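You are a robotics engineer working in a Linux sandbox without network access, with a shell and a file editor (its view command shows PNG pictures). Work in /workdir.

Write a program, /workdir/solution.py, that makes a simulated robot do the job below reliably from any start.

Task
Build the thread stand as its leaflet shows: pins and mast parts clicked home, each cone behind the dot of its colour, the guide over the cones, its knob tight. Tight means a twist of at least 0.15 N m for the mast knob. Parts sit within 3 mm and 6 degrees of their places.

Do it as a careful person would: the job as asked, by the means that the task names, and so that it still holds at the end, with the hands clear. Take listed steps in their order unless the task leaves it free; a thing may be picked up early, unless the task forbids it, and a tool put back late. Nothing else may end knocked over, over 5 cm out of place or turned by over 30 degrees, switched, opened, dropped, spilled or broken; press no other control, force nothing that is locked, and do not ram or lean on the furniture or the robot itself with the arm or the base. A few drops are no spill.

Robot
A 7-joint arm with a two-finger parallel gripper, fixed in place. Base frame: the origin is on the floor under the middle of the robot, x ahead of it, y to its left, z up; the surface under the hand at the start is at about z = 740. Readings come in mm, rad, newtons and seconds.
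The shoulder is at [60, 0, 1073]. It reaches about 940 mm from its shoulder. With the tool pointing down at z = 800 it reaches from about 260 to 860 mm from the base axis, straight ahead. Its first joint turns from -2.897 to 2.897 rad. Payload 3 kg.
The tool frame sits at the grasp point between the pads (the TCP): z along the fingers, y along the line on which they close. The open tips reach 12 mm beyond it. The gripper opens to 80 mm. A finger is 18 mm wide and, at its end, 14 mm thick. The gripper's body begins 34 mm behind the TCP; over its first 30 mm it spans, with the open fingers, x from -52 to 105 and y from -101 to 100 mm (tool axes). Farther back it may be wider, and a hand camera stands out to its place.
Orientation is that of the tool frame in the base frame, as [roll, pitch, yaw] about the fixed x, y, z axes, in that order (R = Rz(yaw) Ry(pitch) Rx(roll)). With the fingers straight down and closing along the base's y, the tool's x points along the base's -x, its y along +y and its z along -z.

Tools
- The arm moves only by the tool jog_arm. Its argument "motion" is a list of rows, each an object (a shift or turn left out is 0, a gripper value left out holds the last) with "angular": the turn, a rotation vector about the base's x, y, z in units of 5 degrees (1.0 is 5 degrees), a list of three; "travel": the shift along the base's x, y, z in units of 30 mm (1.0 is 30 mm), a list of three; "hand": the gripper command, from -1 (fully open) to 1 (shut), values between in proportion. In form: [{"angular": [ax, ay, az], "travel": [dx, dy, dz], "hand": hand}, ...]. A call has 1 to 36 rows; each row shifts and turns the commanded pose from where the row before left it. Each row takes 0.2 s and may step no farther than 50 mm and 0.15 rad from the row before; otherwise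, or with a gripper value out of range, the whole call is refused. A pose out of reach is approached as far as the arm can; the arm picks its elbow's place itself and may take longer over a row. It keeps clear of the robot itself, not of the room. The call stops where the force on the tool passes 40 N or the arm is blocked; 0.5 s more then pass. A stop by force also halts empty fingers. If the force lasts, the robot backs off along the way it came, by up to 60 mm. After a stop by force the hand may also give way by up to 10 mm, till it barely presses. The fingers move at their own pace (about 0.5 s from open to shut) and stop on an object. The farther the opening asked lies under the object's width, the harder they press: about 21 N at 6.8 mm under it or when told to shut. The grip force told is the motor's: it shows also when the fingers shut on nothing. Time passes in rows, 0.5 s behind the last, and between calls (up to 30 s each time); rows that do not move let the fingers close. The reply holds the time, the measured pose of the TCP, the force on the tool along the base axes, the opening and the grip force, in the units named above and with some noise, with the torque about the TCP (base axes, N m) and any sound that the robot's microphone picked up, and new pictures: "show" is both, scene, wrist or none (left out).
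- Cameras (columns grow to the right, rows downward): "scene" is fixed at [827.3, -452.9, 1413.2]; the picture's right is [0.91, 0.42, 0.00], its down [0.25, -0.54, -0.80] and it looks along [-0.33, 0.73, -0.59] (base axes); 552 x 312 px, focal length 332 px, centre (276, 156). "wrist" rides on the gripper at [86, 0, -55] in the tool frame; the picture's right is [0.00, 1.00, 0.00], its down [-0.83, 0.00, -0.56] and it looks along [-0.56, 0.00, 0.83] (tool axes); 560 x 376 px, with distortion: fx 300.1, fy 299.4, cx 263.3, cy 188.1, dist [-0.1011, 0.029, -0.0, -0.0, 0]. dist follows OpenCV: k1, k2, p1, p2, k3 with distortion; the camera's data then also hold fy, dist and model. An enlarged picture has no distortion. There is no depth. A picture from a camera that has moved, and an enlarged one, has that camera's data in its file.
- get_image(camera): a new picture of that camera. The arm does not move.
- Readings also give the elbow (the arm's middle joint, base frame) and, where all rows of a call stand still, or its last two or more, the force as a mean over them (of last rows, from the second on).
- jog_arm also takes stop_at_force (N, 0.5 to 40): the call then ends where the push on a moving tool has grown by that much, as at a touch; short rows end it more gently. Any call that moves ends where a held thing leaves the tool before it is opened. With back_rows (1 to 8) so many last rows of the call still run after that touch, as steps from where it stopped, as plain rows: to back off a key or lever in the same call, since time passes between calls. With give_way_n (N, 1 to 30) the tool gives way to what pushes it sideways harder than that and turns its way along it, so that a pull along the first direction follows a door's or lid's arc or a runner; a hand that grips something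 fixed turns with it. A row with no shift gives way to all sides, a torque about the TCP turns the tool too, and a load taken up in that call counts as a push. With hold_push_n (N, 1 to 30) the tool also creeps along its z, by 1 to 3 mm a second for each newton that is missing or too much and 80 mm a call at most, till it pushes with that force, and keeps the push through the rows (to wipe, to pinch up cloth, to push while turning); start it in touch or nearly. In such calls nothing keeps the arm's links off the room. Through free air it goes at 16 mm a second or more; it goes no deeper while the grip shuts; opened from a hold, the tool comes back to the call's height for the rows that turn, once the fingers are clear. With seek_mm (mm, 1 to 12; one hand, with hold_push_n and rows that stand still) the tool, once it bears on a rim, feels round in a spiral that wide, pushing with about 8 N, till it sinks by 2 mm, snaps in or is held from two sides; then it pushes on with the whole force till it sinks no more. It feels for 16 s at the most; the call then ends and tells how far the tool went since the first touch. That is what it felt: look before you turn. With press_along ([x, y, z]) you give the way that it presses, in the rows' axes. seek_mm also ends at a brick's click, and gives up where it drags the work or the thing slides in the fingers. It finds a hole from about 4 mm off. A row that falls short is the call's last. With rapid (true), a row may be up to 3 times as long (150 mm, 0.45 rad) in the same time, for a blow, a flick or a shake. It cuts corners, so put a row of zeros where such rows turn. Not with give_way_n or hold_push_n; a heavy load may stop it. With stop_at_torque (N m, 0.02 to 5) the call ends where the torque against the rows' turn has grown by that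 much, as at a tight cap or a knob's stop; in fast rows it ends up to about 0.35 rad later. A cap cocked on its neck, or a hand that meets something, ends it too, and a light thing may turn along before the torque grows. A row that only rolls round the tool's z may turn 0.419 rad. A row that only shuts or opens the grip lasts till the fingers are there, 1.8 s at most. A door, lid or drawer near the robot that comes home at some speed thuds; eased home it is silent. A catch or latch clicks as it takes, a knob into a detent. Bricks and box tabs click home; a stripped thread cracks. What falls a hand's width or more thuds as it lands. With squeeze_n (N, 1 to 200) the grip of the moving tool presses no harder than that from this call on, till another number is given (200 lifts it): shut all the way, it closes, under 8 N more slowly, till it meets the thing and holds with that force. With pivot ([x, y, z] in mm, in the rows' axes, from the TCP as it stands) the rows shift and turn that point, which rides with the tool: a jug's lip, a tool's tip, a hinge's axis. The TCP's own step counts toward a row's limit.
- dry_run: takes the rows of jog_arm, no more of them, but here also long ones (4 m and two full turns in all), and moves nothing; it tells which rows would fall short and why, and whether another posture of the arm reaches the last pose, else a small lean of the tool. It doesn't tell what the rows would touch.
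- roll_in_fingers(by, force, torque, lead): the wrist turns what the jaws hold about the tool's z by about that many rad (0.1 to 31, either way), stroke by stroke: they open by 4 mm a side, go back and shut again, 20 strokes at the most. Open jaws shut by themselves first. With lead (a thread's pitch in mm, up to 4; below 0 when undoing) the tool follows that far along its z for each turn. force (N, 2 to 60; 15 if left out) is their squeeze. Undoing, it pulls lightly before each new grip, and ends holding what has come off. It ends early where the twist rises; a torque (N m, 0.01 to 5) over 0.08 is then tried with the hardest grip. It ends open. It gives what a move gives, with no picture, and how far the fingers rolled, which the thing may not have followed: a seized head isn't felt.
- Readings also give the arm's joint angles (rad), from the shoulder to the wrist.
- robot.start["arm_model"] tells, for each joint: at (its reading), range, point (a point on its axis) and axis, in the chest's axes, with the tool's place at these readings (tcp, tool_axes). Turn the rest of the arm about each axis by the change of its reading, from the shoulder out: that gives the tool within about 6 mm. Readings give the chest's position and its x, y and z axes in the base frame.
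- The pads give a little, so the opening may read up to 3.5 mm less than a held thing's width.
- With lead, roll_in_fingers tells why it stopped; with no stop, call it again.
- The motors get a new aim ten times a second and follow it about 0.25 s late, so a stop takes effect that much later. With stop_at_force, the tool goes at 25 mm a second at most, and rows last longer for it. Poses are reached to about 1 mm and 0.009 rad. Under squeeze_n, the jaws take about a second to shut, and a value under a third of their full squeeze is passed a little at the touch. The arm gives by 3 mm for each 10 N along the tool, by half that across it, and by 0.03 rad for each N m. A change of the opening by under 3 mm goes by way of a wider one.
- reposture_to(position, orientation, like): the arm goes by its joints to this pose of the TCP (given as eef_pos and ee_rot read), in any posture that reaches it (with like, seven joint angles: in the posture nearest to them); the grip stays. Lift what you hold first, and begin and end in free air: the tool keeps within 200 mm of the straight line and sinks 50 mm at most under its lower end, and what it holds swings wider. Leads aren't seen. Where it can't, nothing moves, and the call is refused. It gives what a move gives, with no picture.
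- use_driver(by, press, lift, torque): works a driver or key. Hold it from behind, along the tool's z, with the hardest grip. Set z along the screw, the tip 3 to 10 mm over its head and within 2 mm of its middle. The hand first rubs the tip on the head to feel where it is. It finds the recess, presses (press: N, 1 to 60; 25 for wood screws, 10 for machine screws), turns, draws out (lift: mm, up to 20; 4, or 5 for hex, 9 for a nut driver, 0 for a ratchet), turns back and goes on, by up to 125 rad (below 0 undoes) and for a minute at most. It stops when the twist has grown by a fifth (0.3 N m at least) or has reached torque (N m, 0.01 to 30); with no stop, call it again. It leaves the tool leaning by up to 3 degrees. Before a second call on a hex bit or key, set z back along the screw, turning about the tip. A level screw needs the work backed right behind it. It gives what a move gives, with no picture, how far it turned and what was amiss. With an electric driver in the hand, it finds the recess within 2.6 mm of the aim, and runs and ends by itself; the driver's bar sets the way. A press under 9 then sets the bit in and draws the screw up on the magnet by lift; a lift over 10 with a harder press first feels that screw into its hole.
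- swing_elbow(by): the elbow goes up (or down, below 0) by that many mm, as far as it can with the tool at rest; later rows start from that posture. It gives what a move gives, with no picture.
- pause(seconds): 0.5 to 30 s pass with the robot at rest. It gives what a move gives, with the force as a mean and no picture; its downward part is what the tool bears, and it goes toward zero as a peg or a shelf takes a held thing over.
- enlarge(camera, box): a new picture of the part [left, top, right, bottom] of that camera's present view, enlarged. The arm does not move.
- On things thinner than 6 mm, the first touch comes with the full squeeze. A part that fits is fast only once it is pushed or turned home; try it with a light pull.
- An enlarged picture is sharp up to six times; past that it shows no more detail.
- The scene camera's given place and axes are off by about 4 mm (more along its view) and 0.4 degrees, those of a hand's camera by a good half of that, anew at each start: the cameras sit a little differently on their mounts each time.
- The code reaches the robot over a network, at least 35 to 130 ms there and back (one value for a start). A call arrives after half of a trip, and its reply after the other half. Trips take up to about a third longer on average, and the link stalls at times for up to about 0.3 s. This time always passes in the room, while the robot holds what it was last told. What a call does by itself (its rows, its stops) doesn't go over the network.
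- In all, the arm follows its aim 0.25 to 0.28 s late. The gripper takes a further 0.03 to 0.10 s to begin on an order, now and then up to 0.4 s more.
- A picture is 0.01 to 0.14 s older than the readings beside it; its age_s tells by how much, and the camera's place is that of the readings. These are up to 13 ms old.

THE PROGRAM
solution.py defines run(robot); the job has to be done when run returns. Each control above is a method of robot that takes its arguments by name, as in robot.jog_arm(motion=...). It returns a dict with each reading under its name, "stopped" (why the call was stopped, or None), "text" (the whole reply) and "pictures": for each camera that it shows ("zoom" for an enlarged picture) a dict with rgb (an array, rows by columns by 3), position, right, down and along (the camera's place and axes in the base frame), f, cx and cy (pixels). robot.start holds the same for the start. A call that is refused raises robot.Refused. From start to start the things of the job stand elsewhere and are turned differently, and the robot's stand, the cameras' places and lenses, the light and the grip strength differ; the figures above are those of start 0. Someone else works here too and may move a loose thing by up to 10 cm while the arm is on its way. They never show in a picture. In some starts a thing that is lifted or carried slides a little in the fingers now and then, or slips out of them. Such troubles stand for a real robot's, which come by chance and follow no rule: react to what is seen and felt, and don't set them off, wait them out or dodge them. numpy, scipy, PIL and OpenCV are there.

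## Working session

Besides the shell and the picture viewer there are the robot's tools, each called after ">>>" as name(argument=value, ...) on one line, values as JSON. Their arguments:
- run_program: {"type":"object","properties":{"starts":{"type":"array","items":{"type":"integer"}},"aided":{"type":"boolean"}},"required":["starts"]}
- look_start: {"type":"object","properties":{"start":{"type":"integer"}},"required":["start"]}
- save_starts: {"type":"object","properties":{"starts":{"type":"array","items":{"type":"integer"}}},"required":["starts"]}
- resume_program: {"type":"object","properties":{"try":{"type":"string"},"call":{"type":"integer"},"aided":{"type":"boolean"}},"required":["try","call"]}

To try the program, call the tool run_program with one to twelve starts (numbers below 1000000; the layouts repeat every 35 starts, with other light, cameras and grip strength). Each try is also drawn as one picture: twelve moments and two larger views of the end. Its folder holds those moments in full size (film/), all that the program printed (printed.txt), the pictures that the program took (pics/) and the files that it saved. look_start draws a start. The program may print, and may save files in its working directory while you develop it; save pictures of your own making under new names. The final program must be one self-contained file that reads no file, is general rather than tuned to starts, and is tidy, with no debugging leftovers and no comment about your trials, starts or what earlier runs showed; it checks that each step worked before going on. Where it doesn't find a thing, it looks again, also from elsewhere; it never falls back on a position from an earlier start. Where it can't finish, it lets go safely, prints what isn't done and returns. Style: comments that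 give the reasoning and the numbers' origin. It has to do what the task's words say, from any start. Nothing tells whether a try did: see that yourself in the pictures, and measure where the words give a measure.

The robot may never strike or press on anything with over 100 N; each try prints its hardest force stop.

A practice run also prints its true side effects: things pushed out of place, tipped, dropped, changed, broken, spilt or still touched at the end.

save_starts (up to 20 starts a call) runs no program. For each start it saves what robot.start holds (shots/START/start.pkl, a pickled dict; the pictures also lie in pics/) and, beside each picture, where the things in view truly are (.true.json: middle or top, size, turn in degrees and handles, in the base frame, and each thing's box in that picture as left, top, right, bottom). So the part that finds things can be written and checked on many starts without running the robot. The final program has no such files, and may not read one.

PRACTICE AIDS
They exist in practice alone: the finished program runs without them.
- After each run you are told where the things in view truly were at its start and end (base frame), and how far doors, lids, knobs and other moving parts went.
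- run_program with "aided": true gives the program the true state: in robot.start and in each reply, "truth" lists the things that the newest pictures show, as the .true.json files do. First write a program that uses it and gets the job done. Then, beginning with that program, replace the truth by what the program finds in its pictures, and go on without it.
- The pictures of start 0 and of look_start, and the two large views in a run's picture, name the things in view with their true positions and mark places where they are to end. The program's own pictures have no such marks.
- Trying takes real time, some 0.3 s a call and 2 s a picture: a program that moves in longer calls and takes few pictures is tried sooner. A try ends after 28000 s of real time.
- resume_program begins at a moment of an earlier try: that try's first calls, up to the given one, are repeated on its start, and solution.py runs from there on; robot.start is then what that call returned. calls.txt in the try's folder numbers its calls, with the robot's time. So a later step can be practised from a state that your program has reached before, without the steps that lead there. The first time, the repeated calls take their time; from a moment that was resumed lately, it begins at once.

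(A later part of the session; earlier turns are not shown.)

```bash
cd /workdir; ls; wc -l src/*.py dev/*.py; cat src/a_geom.py src/b_parts.py
```

```text
dev
pics
runs
shots
solution.py
src
start0
   169 src/a_geom.py
    71 src/b_parts.py
   252 src/c_view.py
   159 src/d_arm.py
   101 src/e_plate.py
    85 src/f_world.py
   186 src/g_find.py
   113 src/h_plan.py
   192 src/j_bench.py
   413 src/k_job.py
     5 dev/build.py
    30 dev/cam0.py
    41 dev/collect.py
    58 dev/dims.py
    56 dev/dv.py
    75 dev/explib.py
   102 dev/hooks.py
    13 dev/mont.py
     6 dev/sub.py
  2127 total
import copy
import functools
import itertools

import cv2
import numpy as np
from scipy.optimize import least_squares
from scipy.spatial.transform import Rotation

# Lengths are in mm, forces in N. A pose is a 4 x 4 matrix; a part's own frame
# has its origin in the middle of its foot and z up its axis.

X, Y, Z = np.eye(3)


def unit(v):
    return v / np.linalg.norm(v, axis=-1, keepdims=True)


def turn(axis, degrees):
    return Rotation.from_rotvec(unit(axis) * np.radians(degrees)).as_matrix()


def pose(place=(0, 0, 0), axes=np.eye(3)):
    T = np.eye(4)
    T[:3, :3], T[:3, 3] = axes, place
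    return T


def carry(T, points):
    return np.asarray(points, float) @ T[:3, :3].T + T[:3, 3]


def shifted(T, by):
    return pose(T[:3, 3] + by, T[:3, :3])


def swing(a, b):
    """The smallest rotation that takes direction a to direction b."""
    normal = np.cross(a, b)
    size = np.linalg.norm(normal)
    if size < 1e-9:
        return np.eye(3) if a @ b > 0 else turn(np.cross(a, X + 0.3 * Y + 0.1 * Z), 180)
    return Rotation.from_rotvec(normal / size * np.arctan2(size, a @ b)).as_matrix()


def angle(a, b):
    return np.degrees(np.arccos(np.clip(unit(a) @ unit(b), -1, 1)))


def bearing(v):
    return np.degrees(np.arctan2(v[1], v[0]))


def wrap(degrees, period=360):
    return (degrees + period / 2) % period - period / 2


def lattice(*ranges):
    return np.stack(np.meshgrid(*ranges, indexing="ij"), -1).reshape(-1, len(ranges))


def beyond(gaps):
    """Signed distance from a solid, given how far points lie outside it in square directions."""
    return np.sqrt(sum(np.maximum(gap, 0) ** 2 for gap in gaps)) + np.minimum(functools.reduce(np.maximum, gaps), 0)


def box_distance(points, low, high):
    """Signed distance from a box, below 0 inside."""
    return beyond([np.maximum(a - points[..., k], points[..., k] - b) for k, (a, b) in enumerate(zip(low, high))])


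def box_skin(low, high, step):
    """Points spread over a box's faces."""
    points = lattice(*[np.linspace(a, b, int((b - a) / step) + 2) for a, b in zip(low, high)])
    return points[box_distance(points, low, high) > -1e-6]


class Shape:
    """A part as a solid of revolution and boxes, with the edges a camera sees on it.

    profile: (z, radius) pairs up the axis; boxes: (low, high) corners, their edges used if `edged`;
    rings: (x, y, z, radius) of round edges; squares: (x, y, z, side) of square ones.
    """

    paint = None

    def __init__(self, profile=(), boxes=(), rings=(), squares=(), step=2.0, edged=True):
        self.profile = np.array(profile, float).reshape(-1, 2)
        self.boxes = np.array(boxes, float).reshape(-1, 2, 3)
        self.step = step
        lines = [np.zeros((0, 6))]
        for x, y, z, radius in rings:
            a = np.linspace(0, 2 * np.pi, max(16, int(6.3 * radius / step)), endpoint=False)
            c, s = np.cos(a), np.sin(a)
            lines.append(np.c_[x + radius * c, y + radius * s, z + 0 * a, -s, c, 0 * a])
        for x, y, z, side in squares:
            for k in range(4):
                R = turn(Z, 90 * k)
                lines.append(self._line([x, y, z] + R @ [side / 2, -side / 2, 0], R @ Y * side))
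        for low, high in self.boxes if edged else ():
            for k, way in enumerate(np.diag(high - low)):
                for corner in lattice(*[(low[i],) if i == k else (low[i], high[i]) for i in range(3)]):
                    lines.append(self._line(corner, way))
        self.creases = np.vstack(lines)
        corners = [b for b in self.boxes.reshape(-1, 3)]
        corners += [[s * r, s * r, z] for z, r in self.profile for s in (-1, 1)]
        self.low, self.high = np.min(corners, 0), np.max(corners, 0)
        self.middle = (self.low + self.high) / 2
        self.size = np.linalg.norm(self.high - self.low)
        self.height = self.high[2]

    def _line(self, start, way):
        count = max(2, int(np.linalg.norm(way) / self.step))
        along = (np.arange(count)[:, None] + 0.5) / count
        return np.c_[start + along * way, np.tile(unit(way), (count, 1))]

    def distance(self, points):
        """About the signed distance of points, given in the part's frame, from its skin."""
        best = np.full(points.shape[:-1], np.inf)
        if len(self.profile):
            z, radius = self.profile.T
            best = beyond([np.hypot(points[..., 0], points[..., 1]) - np.interp(points[..., 2], z, radius),
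                           np.maximum(z[0] - points[..., 2], points[..., 2] - z[-1])])
        for low, high in self.boxes:
            best = np.minimum(best, box_distance(points, low, high))
        return best

    def edges(self, eye):
        """Points and directions of the creases and outlines that show from the eye."""
        lines = [self.creases]
        for (z0, r0), (z1, r1) in zip(self.profile, self.profile[1:]):
            # A ray grazes a cone where the skin's normal is square to it.
            slope = (r1 - r0) / (z1 - z0)
            cosine = (r0 + slope * (eye[2] - z0)) / max(np.hypot(eye[0], eye[1]), 1e-6)
            if abs(cosine) < 1 and z1 - z0 > 2:
                for side in (-1, 1):
                    out = turn(Z, bearing(eye) + side * np.degrees(np.arccos(cosine))) @ X
                    lines.append(self._line(out * r0 + Z * z0, out * (r1 - r0) + Z * (z1 - z0)))
        lines = np.vstack(lines)
        depths = np.geomspace(1, self.size, 28)[:, None, None]
        seen = (self.distance(lines[:, :3] + depths * unit(eye - lines[:, :3])) > -0.25).all(0)
        return lines[seen, :3], lines[seen, 3:]

    def skin(self, step=6.0):
        """Points spread over the part's surface."""
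        points = [self.creases[::max(1, int(step / self.step)), :3]]
        if len(self.profile):
            for z in np.linspace(0, self.height, int(self.height / step) + 2):
                radius = np.interp(z, *self.profile.T)
                a = np.linspace(0, 2 * np.pi, max(4, int(6.3 * radius / step)), endpoint=False)
                points.append(np.c_[radius * np.cos(a), radius * np.sin(a), z + 0 * a])
        return np.vstack(points)


def post(side, z0, z1):
    return (-side / 2, -side / 2, z0), (side / 2, side / 2, z1)


def finger_boxes(opening):
    """Both fingers in the tool frame: an 18 mm wide tip 14 mm thick, then a thicker root."""
    boxes = []
    for side in (-1, 1):
        for half, inner, outer, z0, z1 in ((9, 0, 14, -9, 12), (10, 4, 21, -21, -9), (11, 6, 28, -36, -21)):
            ys = sorted([side * (opening / 2 + inner), side * (opening / 2 + outer)])
            boxes.append(((-half, ys[0], z0), (half, ys[1], z1)))
    return boxes


# The kit, as measured with the hand camera. Heights count from the bench, which the task puts at 740.
BENCH = 740.0
BOARD_TOP = BENCH + 9
PLATE_TOP = BOARD_TOP + 23.2
PIN_PLACES = (-99, -33, 33, 99)  # along the plate; its frame lies in its top, in the middle of the pin row
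DOT_ROW, MAST_ROW = -38, 54      # in front of and behind the pin row

BOARD = Shape(boxes=[((-400, -150, -9), (400, 150, 0))], step=10)
LEAFLET = Shape(boxes=[((-212, 0, 0), (212, 3, 299))], step=8)
LEAFLET_LEAN = 30
# Dots and holes place the plate better than its rim, which blurs into its side.
PLATE = Shape(boxes=[((-140, -50, -23.2), (140, 74, 0))], edged=False, squares=[(0, MAST_ROW, 0, 10.9)], step=1.5,
              rings=[(x, y, z, r) for x in PIN_PLACES for y, z, r in ((0, 0, 4.85), (DOT_ROW, 0.6, 7.25))])


class Rack(Shape):
    """A wooden block with slots along it that parts stand in."""

    paint = "wood"

    def __init__(self, length, slots):
        super().__init__(boxes=[((-length / 2, -16, 0), (length / 2, 16, 20.5))], step=3)
        self.slots = slots
        self.core = lattice(np.linspace(4 - length / 2, length / 2 - 4, 12), (-11, 11), [20])


PIN_RACK, MAST_RACK = Rack(190, (-75, -25, 25, 75)), Rack(150, (-35, 35))


class Part(Shape):
    """A kind of part.

    paint: its colour class (steel has none: it mirrors the bench); sides: in how many turns it fits,
    0 for any; grip: where the fingers take it, as deep as the palm and the ground allow; width: their
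    opening there; lies: its tilts when toppled.
    """

    def __init__(self, name, count, paint, sides, grip, width, lies, **geometry):
        super().__init__(**geometry)
        self.name, self.count, self.paint, self.sides = name, count, paint, sides
        self.grip, self.width, self.lies = np.array(grip, float), width, lies
        inside = lattice(*[np.linspace(a, b, int((b - a) / 2) + 2) for a, b in zip(self.low, self.high)])
        inside = inside[self.distance(inside) < -3]
        self.core = inside[np.linspace(0, len(inside) - 1, 40).astype(int)]
        self.hull = self.creases[::len(self.creases) // 50 + 1, :3]


PIN = Part("pin", 4, None, 0, (0, 0, 103), 8.7, [90],
           profile=[(0, 3.8), (0.8, 4.5), (117.5, 4.5), (123, 2.3)], rings=[(0, 0, 0.8, 4.5), (0, 0, 123, 2.3)])
HOLDER = Part("cone holder", 4, "dark", 0, (0, 0, 22), 29.8, [112, 180],
              profile=[(0, 24.9), (3.7, 24.9), (3.71, 16.4), (34, 12.7)],
              rings=[(0, 0, 0, 24.9), (0, 0, 3.7, 24.9), (0, 0, 3.71, 16.4), (0, 0, 34, 12.7), (0, 0, 34, 4.9)])
CONE = Part("cone", 4, "thread", 0, (0, 0, 48), 37.3, [96, 180], step=2.5,
            profile=[(0, 23), (6, 22.4), (65, 16.2), (69, 11), (75, 11)],
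            rings=[(0, 0, 0, 23), (0, 0, 6, 22.4), (0, 0, 69, 11), (0, 0, 75, 11), (0, 0, 75, 8.3)])
CAP = Part("cap", 4, "white", 0, (0, 0, 13.5), 30.0, [90],
           profile=[(0, 15.8), (12, 15.8)], rings=[(0, 0, z, r) for z in (0, 12) for r in (15.8, 5.2)])
MAST = Part("black mast", 1, "dark", 4, (0, 0, 108), 16.8, [90], step=3,
            boxes=[post(10, 0, 18), post(16.7, 18, 134)], squares=[(0, 0, 134, 10.9)])
EXTENSION = Part("mast extension", 1, None, 4, (0, 0, 87), 9.4, [90], profile=[(106, 2.5), (113, 2.5), (114, 1.8)],
                 boxes=[post(10, 0, 94), post(8, 94, 105)], rings=[(0, 0, 114, 1.8)])
# The guide's frame lies under its square hole; the bar is MAST_ROW in front of it, over the pins.
GUIDE = Part("guide", 1, "white", 1, (0, -9, 13.5), 21.4, [], step=3,
             boxes=[((-112, -62, 0), (112, -46, 14)), ((-11, -46, 0), (11, 11, 14))],
             rings=[(x, -MAST_ROW, z, 2.5) for x in PIN_PLACES for z in (0, 14)],
             squares=[(0, 0, z, 8.6) for z in (0, 14)])
KNOB = Part("knob", 1, "dark", 0, (0, 0, 14), 23.0, [90, 180], step=1.5,
            profile=[(0, 11.7), (14, 11.7)], rings=[(0, 0, 0, 11.7), (0, 0, 14, 11.6)])
PARTS = GUIDE, CONE, MAST, HOLDER, CAP, KNOB, PIN, EXTENSION   # those easiest to tell come first
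```

```bash
cd /workdir; cat src/k_job.py
```

```text
class Job:
    """Takes the parts one by one and seats them."""

    def __init__(self, robot):
        self.arm = Arm(robot)
        self.bench = Bench(self.arm)
        self.troubles = Trouble, robot.Refused
        self.steps = []
        self.last_seen = None   # where to look first for a part that has gone
        self.avoid = []         # grasps that have failed in the present step

    # Choosing and taking a part

    def plan(self, thing, seat, least=0.0, things=None):
        bench = self.bench
        others = [other for other in (things or bench.things()) + bench.bounds()
                  if other is not thing and other not in bench.floors[:2]]
        return plan_grasp(thing, seat, bench.floors, others, wrist_roll(self.arm.T), self.avoid, least)

    def stopovers(self, thing, seat):
        """Seats on the free board from where a part is nearer to its own seat: righted, or better placed."""
        bench, part = self.bench, thing.shape
        things = bench.things(but=thing)[2:] + [step.thing for step in self.steps]
        # The slim parts would stand only just, so they are laid down if the grasp allows it.
        for tilt in [90, 0] if part in (PIN, MAST, EXTENSION) else [0] + part.lies[:1]:
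            for yaw in range(0, 360, 45) if tilt or part is GUIDE else [0]:
                axes = turn(Z, yaw) @ turn(X, tilt)
                for place in bench.free_places(part, axes, things):
                    stop = Seat(bench.board, place, 0, fall=6, axes=axes)
                    if (angle(thing.T[:3, 2], Z) > tilt + 120 * (tilt == 0 and part is not KNOB) + 45
                            or self.plan(Thing(part, stop.T), seat, things=bench.things(but=thing))):
                        yield stop

    def choose(self, step):
        """A loose part for this step, the seat or stopover that it can be taken to, and how."""
        bench = self.bench
        for _ in range(2):
            things = [thing for thing in bench.loose if thing.shape is step.part and bench.dot_of(thing) == step.dot]
            things.sort(key=lambda thing: np.linalg.norm(thing.middle - SHOULDER))
            # A toppled part goes first: it may lie in the others' way. Last of all, margins give by 3 mm.
            for least, toppled, direct in itertools.product((0, -3), (True, False), (True, False)):
                for thing in things:
                    if (thing.T[2, 2] < 0.7) == toppled:
                        for seat in [step.seat] if direct else self.stopovers(thing, step.seat):
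                            plan = self.plan(thing, seat, least)
                            if plan:
                                return thing, seat, plan
            for thing in things:
                bench.go_see(carry(thing.T, thing.shape.core), 270, 72)
                self.confirm(thing, [bench.look_at(thing)])
            bench.hunt(step.part, self.last_seen)
        raise Trouble("none is found that can be taken")

    def confirm(self, thing, views):
        """Bring a loose part's pose up to date; strike it from the books if it isn't there any more."""
        T, quality = locate(thing, views[-1:], self.bench.floors)
        if quality < CONVINCING:
            self.bench.loose.remove(thing)
            self.last_seen = thing.middle
            raise Trouble("it is not where it was")
        thing.T = T
        if len(views) > 1:
            # The earlier view fixes the range, unless the part was moved in between.
            T, quality = locate(thing, views, self.bench.floors, span=2)
            if quality > CONVINCING and np.linalg.norm(T[:3, 3] - thing.T[:3, 3]) < 3:
                thing.T = T

    def aim(self, thing, seat, plan):
        """Look at the part from two sides, the second being where the grasp begins; give the final plan."""
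        arm, bench = self.arm, self.bench
        bench.go_see(carry(thing.T, thing.shape.core), 270, 64, [thing.middle - arm.camera(backed(plan[0])).eye])
        views = [bench.look_at(thing)]
        for _ in range(4):
            self.confirm(thing, views)
            plan = self.plan(thing, seat) or self.plan(thing, seat, least=-3)
            if plan is None:
                raise Trouble("it can't be taken where it is")
            start = backed(plan[0])
            if len(views) > 1 and np.linalg.norm(start[:3, 3] - arm.place) < 12 and angle(start[:3, 0], arm.T[:3, 0]) < 20:
                return plan
            bench.travel(start, plan[1])
            views = [views[0], bench.look_at(thing)]
        return plan

    def fetch(self, thing, seat, plan):
        """Take the part and lift it clear."""
        arm, bench, part = self.arm, self.bench, thing.shape
        self.last_seen = thing.middle
        try:
            plan = T, opening = self.aim(thing, seat, plan)
            bench.travel(backed(T, 32), opening, step=12)
            arm.settle(backed(T, 32), 1.0)
            if arm.follow([T], step=8, stop_at_force=8):
                if np.linalg.norm(arm.place - T[:3, 3]) > 3:
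                    arm.move(backed(T), step=15)
                    raise Trouble("the fingers met something")
                T = shifted(T, 2 * Z)   # the tips have touched the ground
            arm.settle(T)
            grip = carry(thing.T, [part.grip])
            if grip[0, 2] - ground(grip, bench.floors)[0] < 7:
                arm.press(2, rows=5)    # a thin thing that lies flat is only caught with the tips on the ground
            load = Thing(part, np.linalg.inv(arm.T) @ thing.T)
            load.hue = thing.hue
            arm.grip(0)
            if abs(arm.opening - part.width) > 4:
                arm.grip(opening)
                arm.move(backed(T), step=15)
                raise Trouble("the fingers missed it")
        except self.troubles:
            self.avoid.append(plan[0])
            raise
        bench.loose.remove(thing)
        bench.load = load
        # Out of a rack, which is 21 deep, the way is along the part.
        arm.move(shifted(arm.T, 40 * (thing.T[:3, 2] if thing.T[2, 2] > 0.99 else Z)), step=10)
        self.check_hold()

    def check_hold(self, *views):
        """See how the part sits in the fingers by now."""
        arm, load = self.arm, self.bench.load
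        view = arm.look(around(load.shape, arm.T @ load.T, 12))
        T = held(load, arm.T, [view, *views])
        if arm.empty or T is None:
            raise Trouble("it has left the fingers" if arm.empty else "it sits askew in the fingers")
        load.T = T

    # Seating it

    def release_plan(self, seat):
        bench = self.bench
        plan = plan_release(bench.load, seat, bench.things() + bench.bounds(), wrist_roll(self.arm.T))
        return plan and plan[1]

    def above(self, seat):
        """How far the load's foot is above its final height."""
        return (self.arm.T @ self.bench.load.T)[2, 3] - seat.T[2, 3]

    def sight(self, seat, gap):
        """Look at the load and the mouth of its seat, and true both poses; tell whether the seat showed."""
        arm, load, on = self.arm, self.bench.load, seat.on
        mouth = carry(seat.T, lattice((-16, 16), (-16, 16), seat.depth + np.array([-22, gap + 10])))
        view = arm.look(mouth, self.bench.things(but=on))
        self.check_hold(view)
        view.screen.append(Thing(load.shape, arm.T @ load.T))
        T, quality = refine(on.shape, on.T, [view], (0.5, 0.5, 0.05, 0.01, 0.01, 0.01), reach=(1.5, 1, 0.7, 0.5))
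        if quality > 0.45 and np.linalg.norm(T[:3, 3] - on.T[:3, 3]) < 2:
            on.T = T
        return quality > 0.3 or on.shape is EXTENSION   # the guide and the knob hide the stud

    def line_up(self, seat):
        """Bring the load just over its seat; give the tool pose for letting go."""
        arm, bench, load = self.arm, self.bench, self.bench.load
        end = self.release_plan(seat)
        if end is None:
            raise Trouble("it can't be seated the way it is held")
        end = np.linalg.inv(seat.T) @ end @ load.T

        def tool(gap=None):
            place = end if gap is None else pose(Z * (seat.depth + gap), end[:3, :3])
            return seat.T @ place @ np.linalg.inv(load.T)

        for again in (False, True):
            # High enough for a part that has slid down in the fingers on the way.
            bench.travel(tool(30))
            arm.settle(tool(30), 1.5, load.T[:3, 3])
            if self.sight(seat, 30) or again:
                break
            bench.find_stand()
        arm.settle(tool(max(12, self.above(seat) - seat.depth)), 1.5, load.T[:3, 3])
        if arm.follow([tool(6)], step=8, stop_at_force=6):
            # It touches early, so it hangs lower than the pictures said.
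            load.T = np.linalg.inv(arm.T) @ shifted(arm.T @ load.T, Z * (seat.depth - self.above(seat)))
            raise Trouble("it met its seat too early")
        if seat.push:
            self.sight(seat, 6)
        arm.settle(tool(4), 0.4 if seat.push else 0.7, load.T[:3, 3])
        return tool()

    def slide_on(self, seat):
        """Lower a part over its pin, as far as the hand has room."""
        arm = self.arm
        end = shifted(self.line_up(seat), 1.5 * Z)
        if arm.follow([end], step=8, stop_at_force=10) and arm.place[2] > end[2, 3] + 8:
            raise Trouble("it doesn't go over its pin")

    def push_in(self, seat, misses):
        """Touch lightly and push home what has gone in. After a miss, feel for the hole first, wider each time."""
        arm = self.arm
        self.line_up(seat)
        arm.snapped = False
        arm.press(4)
        if misses and not arm.snapped:
            arm.press(8, rows=36, seek_mm=min(4 * misses, 8))
        elif self.above(seat) > seat.depth - 2.5:
            raise Trouble("it stands on the rim")
        arm.press(seat.push)
        if self.bench.load.shape is GUIDE:
            if self.above(seat) > 3:
                raise Trouble("it doesn't go over the square")
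            return
        if not arm.snapped and self.above(seat) < seat.depth - 4:
            arm.press(seat.push + 6)
        if not arm.snapped:
            raise Trouble("it didn't click")

    def roll(self, **options):
        reply = self.arm.note(self.arm.robot.roll_in_fingers(force=20, **options))
        return reply["stopped"] or ""

    def screw_on(self, seat):
        """Set the knob on its stud and turn it until the twist is well over the 0.15 N m asked for."""
        arm, bench = self.arm, self.bench
        self.line_up(seat)
        arm.press(4)
        if abs(self.above(seat) - seat.depth) > 3.5:
            raise Trouble("it missed its stud")
        top, stopped = arm.place[2], ""
        for _ in range(8):
            # The stud is 5 thick, an M5 with a pitch of 0.8.
            stopped = self.roll(by=31, torque=0.25, lead=0.8)
            if stopped:
                break
        if "torque asked for" in stopped and top - arm.place[2] > 2.5:
            return
        # Stiff before half of the stud is taken up, or never stiff: it is cocked or beside the stud.
        if not arm.empty:
            self.roll(by=-20, lead=-0.8)
            arm.grip(0)
        raise Trouble("it doesn't run down and get tight")

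    def let_go(self, clear):
        """Open just enough and rise until the fingertips are over that height."""
        arm, part = self.arm, self.bench.load.shape
        self.bench.load = None
        arm.grip(part.width + 10)
        arm.follow([shifted(arm.T, Z * max(10, clear + 30 - arm.place[2]))], step=15)

    def put_down(self, stops):
        """Set the load down, by touch, on the first of these stopovers that the hand can serve."""
        arm, bench, load = self.arm, self.bench, self.bench.load
        end = next((end for end in map(self.release_plan, stops) if end is not None), None)
        if end is None:
            raise Trouble("there is no place to put it down")
        bench.travel(shifted(end, 35 * Z))
        arm.follow([shifted(end, -25 * Z)], step=8, stop_at_force=3)
        if arm.empty:
            raise Trouble("it has left the fingers")
        thing = Thing(load.shape, end @ load.T, 2.0)
        thing.hue = load.hue
        self.let_go(carry(thing.T, load.shape.hull)[:, 2].max())
        bench.loose.append(thing)

    def seated(self, thing):
        """Whether the pictures show the part in its place; a second look is from elsewhere."""
        bench, lines = self.bench, []
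        for _ in range(3):
            view = bench.look_at(thing)
            T, quality = locate(thing, [view], span=4)
            if quality > CONVINCING and np.linalg.norm(T[:3, 3] - thing.T[:3, 3]) < 5:
                return True
            lines.append(thing.middle - view.eye)
            if len(lines) < 3:
                bench.go_see(carry(thing.T, thing.shape.core), 270, 48, lines)
        return False

    def seat_load(self, step, misses):
        """Put the load on its seat, let go and see that it has stayed there."""
        bench, part, seat, thing = self.bench, step.part, step.seat, step.thing
        if part is KNOB:
            self.screw_on(seat)
        elif seat.push:
            self.push_in(seat, misses)
        else:
            self.slide_on(seat)
        thing.T = seat.T
        self.let_go(seat.T[2, 3] + max(part.height, seat.depth))
        bench.built.append(thing)
        # A click or a tight thread is proof enough; what is only slid on may have fallen beside its pin.
        if seat.push > 10 or part is KNOB or self.seated(thing):
            return
        count = len(bench.loose)
        bench.built.remove(thing)
        bench.hunt(part, thing.middle)
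        if len(bench.loose) > count:
            raise Trouble("it has fallen off")
        print(f"{part.name}: it is neither seen in its place nor anywhere else")
        bench.built.append(thing)

    # The whole job

    def recover(self, part):
        """After trouble: rise, and if the part has gone, find it."""
        arm, bench = self.arm, self.bench
        arm.at_rest = False
        arm.rest()
        if bench.load and arm.empty:
            bench.load, self.last_seen = None, arm.place
        if not bench.load:
            arm.grip(max(arm.opening, part.width + 10))
        arm.follow([shifted(arm.T, 35 * Z)], step=10)
        if not bench.load and bench.missing(part):
            bench.hunt(part, self.last_seen)

    def persist(self, part, attempt, times):
        """Repeat an attempt, recovering from each trouble, until it tells that it is done."""
        shaken = False
        for _ in range(times):
            try:
                if shaken:
                    shaken = False
                    self.recover(part)
                if attempt():
                    return True
            except self.troubles as trouble:
                print(f"{part.name}: {trouble}")
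                shaken = True
        return False

    def fit(self, step):
        """Get a part onto its seat, by way of a stopover if it can't be taken straight there."""
        bench, misses = self.bench, 0

        def attempt():
            nonlocal misses
            if step.thing in bench.built:
                return True
            if not bench.load:
                thing, seat, plan = self.choose(step)
                self.fetch(thing, seat, plan)
                misses = 0
                if seat is not step.seat:
                    return self.put_down([seat])
            if misses == 3 or self.release_plan(step.seat) is None:
                misses = 0
                return self.put_down(self.stopovers(Thing(step.part, self.arm.T @ bench.load.T), step.seat))
            if misses == 2:
                bench.find_stand()
            misses += 1
            self.seat_load(step, misses - 1)
            return True

        self.avoid = []
        if not self.persist(step.part, attempt, 14):
            raise Trouble(f"the {step.part.name} could not be seated")

    def clear_the_way(self):
        """A part that the growing stand would fence in by its turn is first moved to a free place."""
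        bench = self.bench
        for part in HOLDER, CONE, CAP, GUIDE, KNOB:
            turn_ = max(k for k, step in enumerate(self.steps) if step.part is part)
            seat, to_come = self.steps[turn_].seat, [step.part for step in self.steps[turn_ + 1:]]

            def attempt():
                if bench.load:
                    self.put_down(self.stopovers(Thing(part, self.arm.T @ bench.load.T), seat))
                then = (bench.floors + bench.fixed + [step.thing for step in self.steps[:turn_]]
                        + [thing for thing in bench.loose if thing.shape in to_come])
                for thing in bench.loose:
                    if thing.shape is part and not self.plan(thing, seat, 4, then):
                        for stop in self.stopovers(thing, seat):
                            plan = self.plan(thing, stop)
                            if plan:
                                self.fetch(thing, stop, plan)
                                return self.put_down([stop])
                return True

            self.avoid = []
            if not self.persist(part, attempt, part.count + 4) and bench.load:
                raise Trouble(f"the {part.name} could not be put down")

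    def leaflet(self):
        """The leaflet's steps in its order. The depths were measured by touch and in pictures."""
        plate = self.bench.plate
        pins = [Step(PIN, Seat(plate, (x, 0, -17.3), 17.3, push=14)) for x in PIN_PLACES]
        mast = Step(MAST, Seat(plate, (0, MAST_ROW, -18), 18, push=16))
        extension = Step(EXTENSION, Seat(mast.thing, 114 * Z, 20, push=16))
        return [*pins,
                *[Step(HOLDER, Seat(pin.thing, 17.3 * Z, 105.7, fall=90)) for pin in pins],
                *[Step(CONE, Seat(pin.thing, 21.5 * Z, 101.5, fall=36), dot) for dot, pin in enumerate(pins)],
                *[Step(CAP, Seat(pin.thing, 96.5 * Z, 26.5, fall=3)) for pin in pins],
                mast, extension,
                Step(GUIDE, Seat(extension.thing, 94.3 * Z, 19.7, push=6)),
                Step(KNOB, Seat(extension.thing, 108.3 * Z, 5.7, push=4))]

    def build(self):
        self.bench.survey()
        self.steps = self.leaflet()
        self.clear_the_way()
        for step in self.steps:
            self.fit(step)

    def withdraw(self):
        """Put down whatever is still held, and lift the hand clear."""
        arm, bench = self.arm, self.bench
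        if bench.load:
            part, upright = bench.load.shape, np.eye(3)
            stops = [Seat(bench.board, place, 0, fall=6) for place in bench.free_places(part, upright, bench.things()[2:])]
            if not self.persist(part, lambda: not bench.load or self.put_down(stops), 3):
                # Where it is, then: down until it touches something.
                arm.follow([shifted(arm.T, -250 * Z)], step=8, stop_at_force=3)
                arm.grip(part.width + 10)
        arm.follow([shifted(arm.T, 60 * Z)], step=15)


def run(robot):
    job = Job(robot)
    try:
        job.build()
        print("The thread stand is built.")
    except job.troubles as trouble:
        left = [step.part.name for step in job.steps if step.thing not in job.bench.built]
        print(f"Not done: {trouble}. Still to be fitted: {', '.join(left) or 'everything'}.")
    job.withdraw()
```

```bash
cd /workdir; cat src/c_view.py src/d_arm.py
```

```text
# Brightness and two hue channels; hue counts double, since shadows leave it alone.
CONTRAST = np.float32([[1 / 3, 1.4, -0.8], [1 / 3, 0, 1.6], [1 / 3, -1.4, -0.8]])


class Camera:
    """A picture's camera. mount: the correction of its place and its turn, in its own axes."""

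    def __init__(self, picture, mount):
        self.picture = picture
        self.size = np.array(picture["rgb"].shape[1::-1])
        # The given centre counts from a pixel's corner, OpenCV from its middle.
        self.centre = np.array([picture["cx"], picture["cy"]]) - 0.5
        self.focal = np.array([picture["f"], picture.get("fy", picture["f"])])
        self.k1, self.k2 = picture.get("dist", (0, 0))[:2]
        u, _, v = np.linalg.svd(np.array([picture["right"], picture["down"], picture["along"]], float).T)
        self.given_axes = u @ v
        self.remount(mount)

    def remount(self, mount):
        self.eye = np.array(self.picture["position"]) + self.given_axes @ mount[:3]
        self.axes = self.given_axes @ Rotation.from_rotvec(mount[3:6]).as_matrix()

    def project(self, points):
        q = (np.asarray(points, float) - self.eye) @ self.axes
        xy = q[..., :2] / np.maximum(q[..., 2:], 1)
        rr = np.minimum(xy[..., :1] ** 2 + xy[..., 1:] ** 2, 2)
        return xy * (1 + self.k1 * rr + self.k2 * rr * rr) * self.focal + self.centre

    def ray(self, pixels):
        xy = bent = (np.asarray(pixels, float) - self.centre) / self.focal
        for _ in range(8):
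            rr = (xy * xy).sum(-1, keepdims=True)
            xy = bent / (1 + self.k1 * rr + self.k2 * rr * rr)
        return np.concatenate([xy, np.ones_like(xy[..., :1])], -1) @ self.axes.T

    def on_level(self, pixels, z):
        way = self.ray(pixels)
        return self.eye + way * (z - self.eye[2]) / np.minimum(way[..., 2:], -1e-3)

    def scale(self, point):
        """Pixels for each mm at this point."""
        return self.focal[0] / max((point - self.eye) @ self.axes[:, 2], 1)


class View(Camera):
    """A picture taken with the tool at a known pose, so that the fingers can be left out of it."""

    def __init__(self, picture, mount, tool=None, opening=80.0):
        super().__init__(picture, mount)
        self.rgb = np.asarray(picture["rgb"])
        # Edges count by their ratio, the same in light and shade; the offset keeps grain down.
        self.lifted = self.rgb + np.float32(4 + 0.2 * self.rgb.mean())
        self.clear = np.ones(self.rgb.shape[:2], np.uint8)
        if tool is not None:
            for low, high in finger_boxes(opening):
                corners = carry(tool, lattice(*zip(np.subtract(low, 0.8), np.add(high, 0.8))))
                cv2.fillConvexPoly(self.clear, cv2.convexHull(self.project(corners).astype(np.int32)), 0)
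        self.white = None    # the plate's colour in this camera
        self.screen = []     # things that may hide what is looked for
        self._fields = {}

    def within(self, frame):
        """The same picture, with its camera given in another frame and nothing in the way."""
        view = copy.copy(self)
        view.eye, view.axes = (self.eye - frame[:3, 3]) @ frame[:3, :3], frame[:3, :3].T @ self.axes
        view.screen = []
        return view

    def unexplained(self, things):
        """The same picture with the edges of these things blanked out, so that they can't pass for a new one."""
        view = copy.copy(self)
        marks = np.zeros_like(self.clear)
        for thing in things:
            pixels = self.outline(Shape(thing.shape.profile, thing.shape.boxes), thing.T)[1].round().astype(int)
            marks[tuple(pixels[((pixels >= 0) & (pixels < self.size)).all(1)].T[::-1])] = 1
        view.clear, view._fields = self.clear & ~cv2.dilate(marks, np.ones((4, 4), np.uint8)), {}
        return view

    def plan_view(self, corner, count, pitch):
        """The picture laid onto the level plane through corner: colours and where they are valid."""
        grid = lattice(np.arange(count[0]), np.arange(count[1]), [0]).reshape(*count, 3) * pitch + corner
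        pixels = self.project(grid)
        return self.sample(self.rgb, pixels).astype(np.float32), self.shows(pixels)

    @staticmethod
    def sample(image, pixels):
        flat = np.asarray(pixels, np.float32).reshape(-1, 2)
        count = len(flat)
        # remap takes maps of under 32767 a side only.
        grid = np.concatenate([flat, np.zeros((-count % 1024 + 1024 * (count == 0), 2), np.float32)])
        values = cv2.remap(image, grid.reshape(-1, 1024, 2), None, cv2.INTER_LINEAR)
        return values.reshape((-1,) + image.shape[2:])[:count].reshape(np.shape(pixels)[:-1] + image.shape[2:])

    def shows(self, pixels):
        return self.sample(self.clear, pixels) > 0

    def smooth(self, blur):
        if ("smooth", blur) not in self._fields:
            self._fields["smooth", blur] = cv2.GaussianBlur(self.lifted, (0, 0), blur)
        return self._fields["smooth", blur]

    def tone(self, colours):
        """Against the plate's white, as logarithms: brightness, red over blue, green over both."""
        r, g, b = np.moveaxis(np.log((colours + 3.0) / (self.white + 3.0)), -1, 0)
        return (r + g + b) / 3, r - b, 2 * g - r - b

    def paint(self, name):
        """How well each pixel fits a colour class, 0 to 1.

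        The limits lie between the parts and what is around them: wood and board are redder
        than white by 0.17 to 0.45, the mat is greener by 0.5, and thread is off by 0.8 or more.
        """
        if name not in self._fields:
            light, red, green = self.tone(cv2.GaussianBlur(self.rgb.astype(np.float32), (0, 0), 0.8))
            if name == "thread":
                margins = [(np.hypot(red, green) - 0.68) / 2]
            elif name == "brown":
                margins = [0.3 * red - green - 0.055, red - 0.12]
            elif name == "wood":
                margins = [0.055 - 0.3 * red + green, red - 0.12, (light + 0.7) / 2]
            elif name == "white":
                margins = [(light + 0.5) / 2, 0.11 - red, red + 0.3, 0.2 - np.abs(green)]
            else:
                margins = [(-0.45 - light) / 2, np.interp(light, (-1.6, -1.1), (0.32, 0.14)) - red, red + 0.45,
                           0.22 - np.abs(green)]
            self._fields[name] = (np.clip(0.5 + np.min(margins, 0) / 0.08, 0, 1) * self.clear).astype(np.float32)
        return self._fields[name]

    def edge_field(self, blur):
        """Edge strength (0 to 1) times the edge's doubled direction, smeared by blur pixels."""
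        blur = float(np.clip(round(blur * 2) / 2, 0.7, 12))
        if ("edges", blur) not in self._fields:
            fine = max(0.7, blur / 2)
            image = np.log(self.smooth(fine)) @ CONTRAST
            gx, gy = (cv2.Sobel(image, cv2.CV_32F, *way, scale=fine * 2.5 / 8) for way in ((1, 0), (0, 1)))
            field = np.dstack([(gx * gx - gy * gy).sum(2), 2 * (gx * gy).sum(2)])
            field /= np.linalg.norm(field, axis=2, keepdims=True) + 0.1 ** 2
            self._fields["edges", blur] = cv2.GaussianBlur(field * self.clear[..., None], (0, 0), blur * 0.8)
        return self._fields["edges", blur]

    def outline(self, shape, T):
        """The shape's visible edge points, their pixels and the edges' normals in the picture."""
        points, ways = shape.edges(carry(np.linalg.inv(T), self.eye))
        pixels = self.project(carry(T, points))
        along = self.project(carry(T, points + 0.2 * ways)) - pixels
        keep = np.linalg.norm(along, axis=1) > 0.03 * self.scale(carry(T, shape.middle))
        return points[keep], pixels[keep], unit(along[keep])[:, ::-1] * (1, -1)

    def match(self, shape, T, reach):
        """For each edge point, the nearest strong edge in the picture within reach mm across it."""
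        points, pixels, normals = self.outline(shape, T)
        keep = self.shows(pixels) & ~hidden(carry(T, points), self.eye, self.screen)
        points, pixels, normals = points[keep], pixels[keep], normals[keep]
        scale = self.scale(carry(T, shape.middle))
        blur = 0.7 if scale < 4 else 1.2
        span = max(reach * scale, 2.0)
        offsets = np.arange(-np.ceil(span * 2) - 2, np.ceil(span * 2) + 3) / 2
        line = pixels[:, None] + offsets[:, None] * normals[:, None]
        beside = normals[:, None, ::-1] * (1, -1) * max(1.0, 0.4 * scale)
        values = sum(self.sample(self.smooth(blur), line + k * beside) for k in (-1, 0, 1))
        # One divisor for each line: a logarithm would shift a blurred edge to its dark side.
        values = values / (values.mean(1, keepdims=True) + 1) @ CONTRAST
        rise = np.linalg.norm(values[:, 2:] - values[:, :-2], axis=2) * 2.5 * blur * self.shows(line[:, 1:-1])
        left, mid, right = rise[:, :-2], rise[:, 1:-1], rise[:, 2:]
        worth = np.where((mid >= left) & (mid > right), np.sqrt(mid) * np.exp(-(offsets[2:-2] / span) ** 2), 0)
        at = np.arange(len(points)), worth.argmax(1)
        between = (left - right)[at] / np.minimum(2 * (left - 2 * mid + right)[at], -1e-6)
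        found = pixels + (offsets[2:-2][at[1]] + np.clip(between, -0.5, 0.5) / 2)[:, None] * normals
        strength = np.where(worth[at] > 0, mid[at] ** 2 / (mid[at] ** 2 + 0.05 ** 2), 0)
        return points, found, normals, strength


def nudged(T, change, about):
    """The pose shifted by change[:3] and turned by change[3:] about the part's point `about`."""
    R = Rotation.from_rotvec(change[3:]).as_matrix()
    pivot = carry(T, about)
    return pose(pivot + change[:3] + R @ (T[:3, 3] - pivot), R @ T[:3, :3])


def refine(shape, T, views, slack, reach=(3, 2, 1.2, 0.7, 0.5), expected=None, about=None):
    """Fit a pose to the edges in the views; give it and the share of its edges that were found.

    slack: how far the pose may plausibly be from the expected one, in mm along and degrees about
    the base axes. It decides only what the pictures leave open, such as the range of a thin pin.
    """
    about = shape.middle if about is None else about
    expected = T if expected is None else expected
    slack = np.r_[slack[:3], np.radians(slack[3:])]
    quality = 0.0
    for span in reach:
        matches = [(view, *view.match(shape, T, span)) for view in views]
        matches = [m for m in matches if len(m[1]) > 5]
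        if not matches:
            return T, 0.0
        scales = np.concatenate([np.full(len(m[1]), m[0].scale(carry(T, shape.middle))) for m in matches])
        strength = np.concatenate([m[4] for m in matches])

        def misfit(U):
            return np.concatenate([((view.project(carry(U, points)) - found) * normals).sum(1)
                                   for view, points, found, normals, _ in matches]) / scales

        tolerance = np.maximum(0.4 * span, 0.5 / scales)
        for _ in range(3):
            error = misfit(T)
            slope = np.stack([(misfit(nudged(T, 1e-3 * e, about)) - error) / 1e-3 for e in np.eye(6)], 1)
            # All the edges together count as one measurement good to 0.03 mm.
            weight = strength / (1 + (error / tolerance) ** 2) ** 2 / len(error) / 0.03 ** 2
            off = np.r_[carry(T, about) - carry(expected, about),
                        Rotation.from_matrix(T[:3, :3] @ expected[:3, :3].T).as_rotvec()]
            normal = slope.T @ (weight[:, None] * slope) + np.diag(slack ** -2.0)
            T = nudged(T, -np.linalg.solve(normal, slope.T @ (weight * error) + off / slack ** 2), about)
        # A handful of points fits anything.
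        quality = np.sum(strength / (1 + (misfit(T) / np.maximum(0.35, 0.6 / scales)) ** 4)) / (len(strength) + 6)
    return T, quality


def search(shape, poses, shifts, views, blur=1.5, keep=4, floors=(), peaks=1):
    """The best few of all poses times all shifts, as (score, pose): by their edges, and their colour if any.

    With floors, each of these is first set down on what lies under it. peaks: how many places a pose may win.
    """
    ranked = []
    for T in poses:
        if floors:
            hull = carry(T, shape.hull) + shifts[:, None]
            shifts = shifts + Z * (ground(hull, floors) - hull[..., 2]).max(1, keepdims=True)
        fill = 1.0
        if shape.paint:
            cores = [view.project(carry(T, shape.core) + shifts[:, None]) for view in views]
            fill = (sum(view.sample(view.paint(shape.paint), core).mean(1) for view, core in zip(views, cores))
                    / np.maximum(sum(view.shows(core).mean(1) for view, core in zip(views, cores)), 0.3))
            if fill.max() < 0.4:
                continue
        edges, seen = np.zeros((2, len(shifts)))
        for view in views:
            points, _, normals = view.outline(shape, T)
            if len(points):
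                every = len(points) // 70 + 1
                pixels = view.project(carry(T, points[::every]) + shifts[:, None])
                nx, ny = normals[::every].T
                field = view.sample(view.edge_field(blur * view.scale(carry(T, shape.middle))), pixels)
                edges += np.einsum("spk,pk->s", field, np.c_[nx * nx - ny * ny, 2 * nx * ny]) / len(nx)
                seen += view.shows(pixels).mean(1)
        # What two views agree on counts for more than what one shows.
        score = fill * edges / (seen + 0.4)
        for _ in range(peaks):
            best = shifts[score.argmax()]
            ranked.append((score.max(), shifted(T, best)))
            score[np.linalg.norm(shifts - best, axis=1) < 2.5] = -1
    return sorted(ranked, key=lambda item: -item[0])[:keep]


class Trouble(Exception):
    """A step went wrong in a way that looking again may mend."""


SHOULDER = np.array([60.0, 0.0, 1073.0])
FINGERS_DOWN = np.diag([-1.0, 1.0, -1.0])


def tool_axes(heading, lean=0.0):
    """Fingers down and the camera looking along the heading; a lean above 0 tips the fingers that way."""
    return turn(Z, heading) @ turn(Y, -lean) @ FINGERS_DOWN


def wrist_roll(T):
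    """How far the hand is turned from facing away from the shoulder; the last joint allows -119 to 209."""
    level = swing(T[:3, 2], -Z) @ T[:3, :3]
    return wrap(bearing(-level[:, 0]) - bearing(T[:3, 3] - SHOULDER) - 45) + 45


def wrist_point(T):
    """Where forearm and wrist meet: by the arm model 207 behind the TCP and 88 off the tool's axis."""
    behind = T[:3, 3] - 207 * T[:3, 2]
    outward = unit((behind - SHOULDER) * (1, 1, 0))
    return behind - 88 * unit(outward - (outward @ T[:3, 2]) * T[:3, 2])


def reachable(T, spare=15.0):
    """The arm is straight with its wrist 719 from the shoulder, and folded at 230; spare: mm to keep in hand."""
    return (235 + spare < np.linalg.norm(wrist_point(T) - SHOULDER) < 719 - spare
            and abs(wrist_roll(T) - 45) < 162 - spare / 2)


def between(A, B, step):
    """Poses from A to B, a row apart. The hand rolls the way that its last joint allows."""
    headings = [wrist_roll(T) + bearing(T[:3, 3] - SHOULDER) for T in (A, B)]
    leans = [Rotation.from_matrix(swing(-Z, T[:3, 2])).as_rotvec() for T in (A, B)]
    turning = np.hypot(np.radians(headings[1] - headings[0]), np.linalg.norm(leans[1] - leans[0]))
    count = int(max(np.linalg.norm(B[:3, 3] - A[:3, 3]) / step, turning / min(0.125, step / 100))) + 1
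    return [pose(A[:3, 3] + s * (B[:3, 3] - A[:3, 3]),
                 Rotation.from_rotvec(leans[0] + s * (leans[1] - leans[0])).as_matrix()
                 @ tool_axes(headings[0] + s * (headings[1] - headings[0])))
            for s in np.arange(1, count + 1) / count]


class Arm:
    """The robot's controls, in poses."""

    def __init__(self, robot):
        self.robot = robot
        self.mount, self.white = np.zeros(6), None
        self.snapped = False    # whether a snap was heard since this was last cleared
        self.note(robot.start)
        self.first = self.T, robot.start["pictures"]["wrist"]
        self.at_rest = True

    def note(self, reply):
        self.reply = reply
        self.T = pose(reply["eef_pos"], Rotation.from_euler("xyz", reply["ee_rot"]).as_matrix())
        self.opening = reply["grip_width"]
        self.snapped |= "snap" in reply.get("text", "")
        return reply

    @property
    def place(self):
        return self.T[:3, 3]

    @property
    def empty(self):
        """Shut fingers with nothing between them."""
        return self.opening < 3

    def jog(self, rows, **options):
        self.at_rest = False
        return self.note(self.robot.jog_arm(motion=rows, **options))

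    def rest(self):
        """The arm creeps by up to 1 mm more after a move; pictures and fine moves wait for that."""
        if not self.at_rest:
            self.note(self.robot.pause(seconds=0.5))
            self.at_rest = True

    def follow(self, poses, opening=None, step=45.0, **options):
        """Go through the poses; give why the arm stopped early, if it did."""
        rows, last = [], self.T
        for goal in poses:
            # The arm follows 0.25 s late: still rows keep it from cutting the corner.
            rows += [{}, {}] if rows else []
            for T in between(last, goal, step):
                spin = Rotation.from_matrix(T[:3, :3] @ last[:3, :3].T).as_rotvec(degrees=True)
                rows.append({"travel": list((T[:3, 3] - last[:3, 3]) / 30), "angular": list(spin / 5)})
                last = T
        if opening is not None:
            rows[0]["hand"] = 1 - opening / 40
        for first in range(0, len(rows), 36):
            if self.jog(rows[first:first + 36], **options)["stopped"]:
                return self.reply["stopped"]
        return None

    def move(self, *poses, **options):
        stopped = self.follow(poses, **options)
        if stopped:
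            raise Trouble(stopped)

    def settle(self, T, within=0.6, point=np.zeros(3)):
        """Correct until a point riding with the tool is level with its place; each move errs by about 1 mm."""
        for _ in range(5):
            self.rest()
            off = carry(T, point) - carry(self.T, point)
            askew = Rotation.from_matrix(T[:3, :3] @ self.T[:3, :3].T).magnitude() > 0.012
            if np.linalg.norm(off[:2]) < within and abs(off[2]) < within + 0.7 and not askew:
                return
            if askew:
                self.move(T, step=20)
            else:
                self.move(shifted(self.T, off), step=20)

    def grip(self, opening):
        self.jog([{"hand": 1 - opening / 40}])

    def press(self, force, rows=10, **options):
        """Creep straight down until the tool pushes with that force."""
        self.jog([{}] * rows, hold_push_n=force, press_along=[0, 0, -1], **options)

    def camera(self, T=None):
        """The hand camera as it is with the tool at T."""
        camera = Camera(self.first[1], self.mount)
        motion = (self.T if T is None else T) @ np.linalg.inv(self.first[0])
        camera.eye, camera.axes = carry(motion, camera.eye), motion[:3, :3] @ camera.axes
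        return camera

    def look(self, points=None, screen=()):
        """A hand camera picture, enlarged (sharp up to six times) to just hold the points."""
        self.rest()
        if points is None:
            picture = self.robot.get_image(camera="wrist")["pictures"]["wrist"]
        else:
            camera = self.camera()
            pixels = np.clip(camera.project(points), 0, camera.size)
            low, high = pixels.min(0), pixels.max(0)
            half = camera.size / 2 * np.clip(((high - low) / camera.size).max(), 1 / 6, 1)
            middle = np.clip((low + high) / 2, half, camera.size - half)
            box = np.r_[middle - half, middle + half]
            picture = self.robot.enlarge(camera="wrist", box=[float(v) for v in box])["pictures"]["zoom"]
        view = View(picture, self.mount, self.T, self.opening)
        view.white, view.screen = self.white, list(screen)
        return view

    def facing(self, target, heading, dip, distance):
        """The tool pose at which the camera looks at the target along a heading, dip degrees down."""
        T = pose(axes=tool_axes(heading, 55.8 - dip))   # the camera dips 55.8 with the fingers straight down
        camera = self.camera(T)
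        return shifted(T, target - distance * camera.axes[:, 2] - camera.eye)


def around(shape, T, margin):
    """The corners of a part's box, with a margin."""
    return carry(T, lattice(*zip(shape.low - margin, shape.high + margin)))
```

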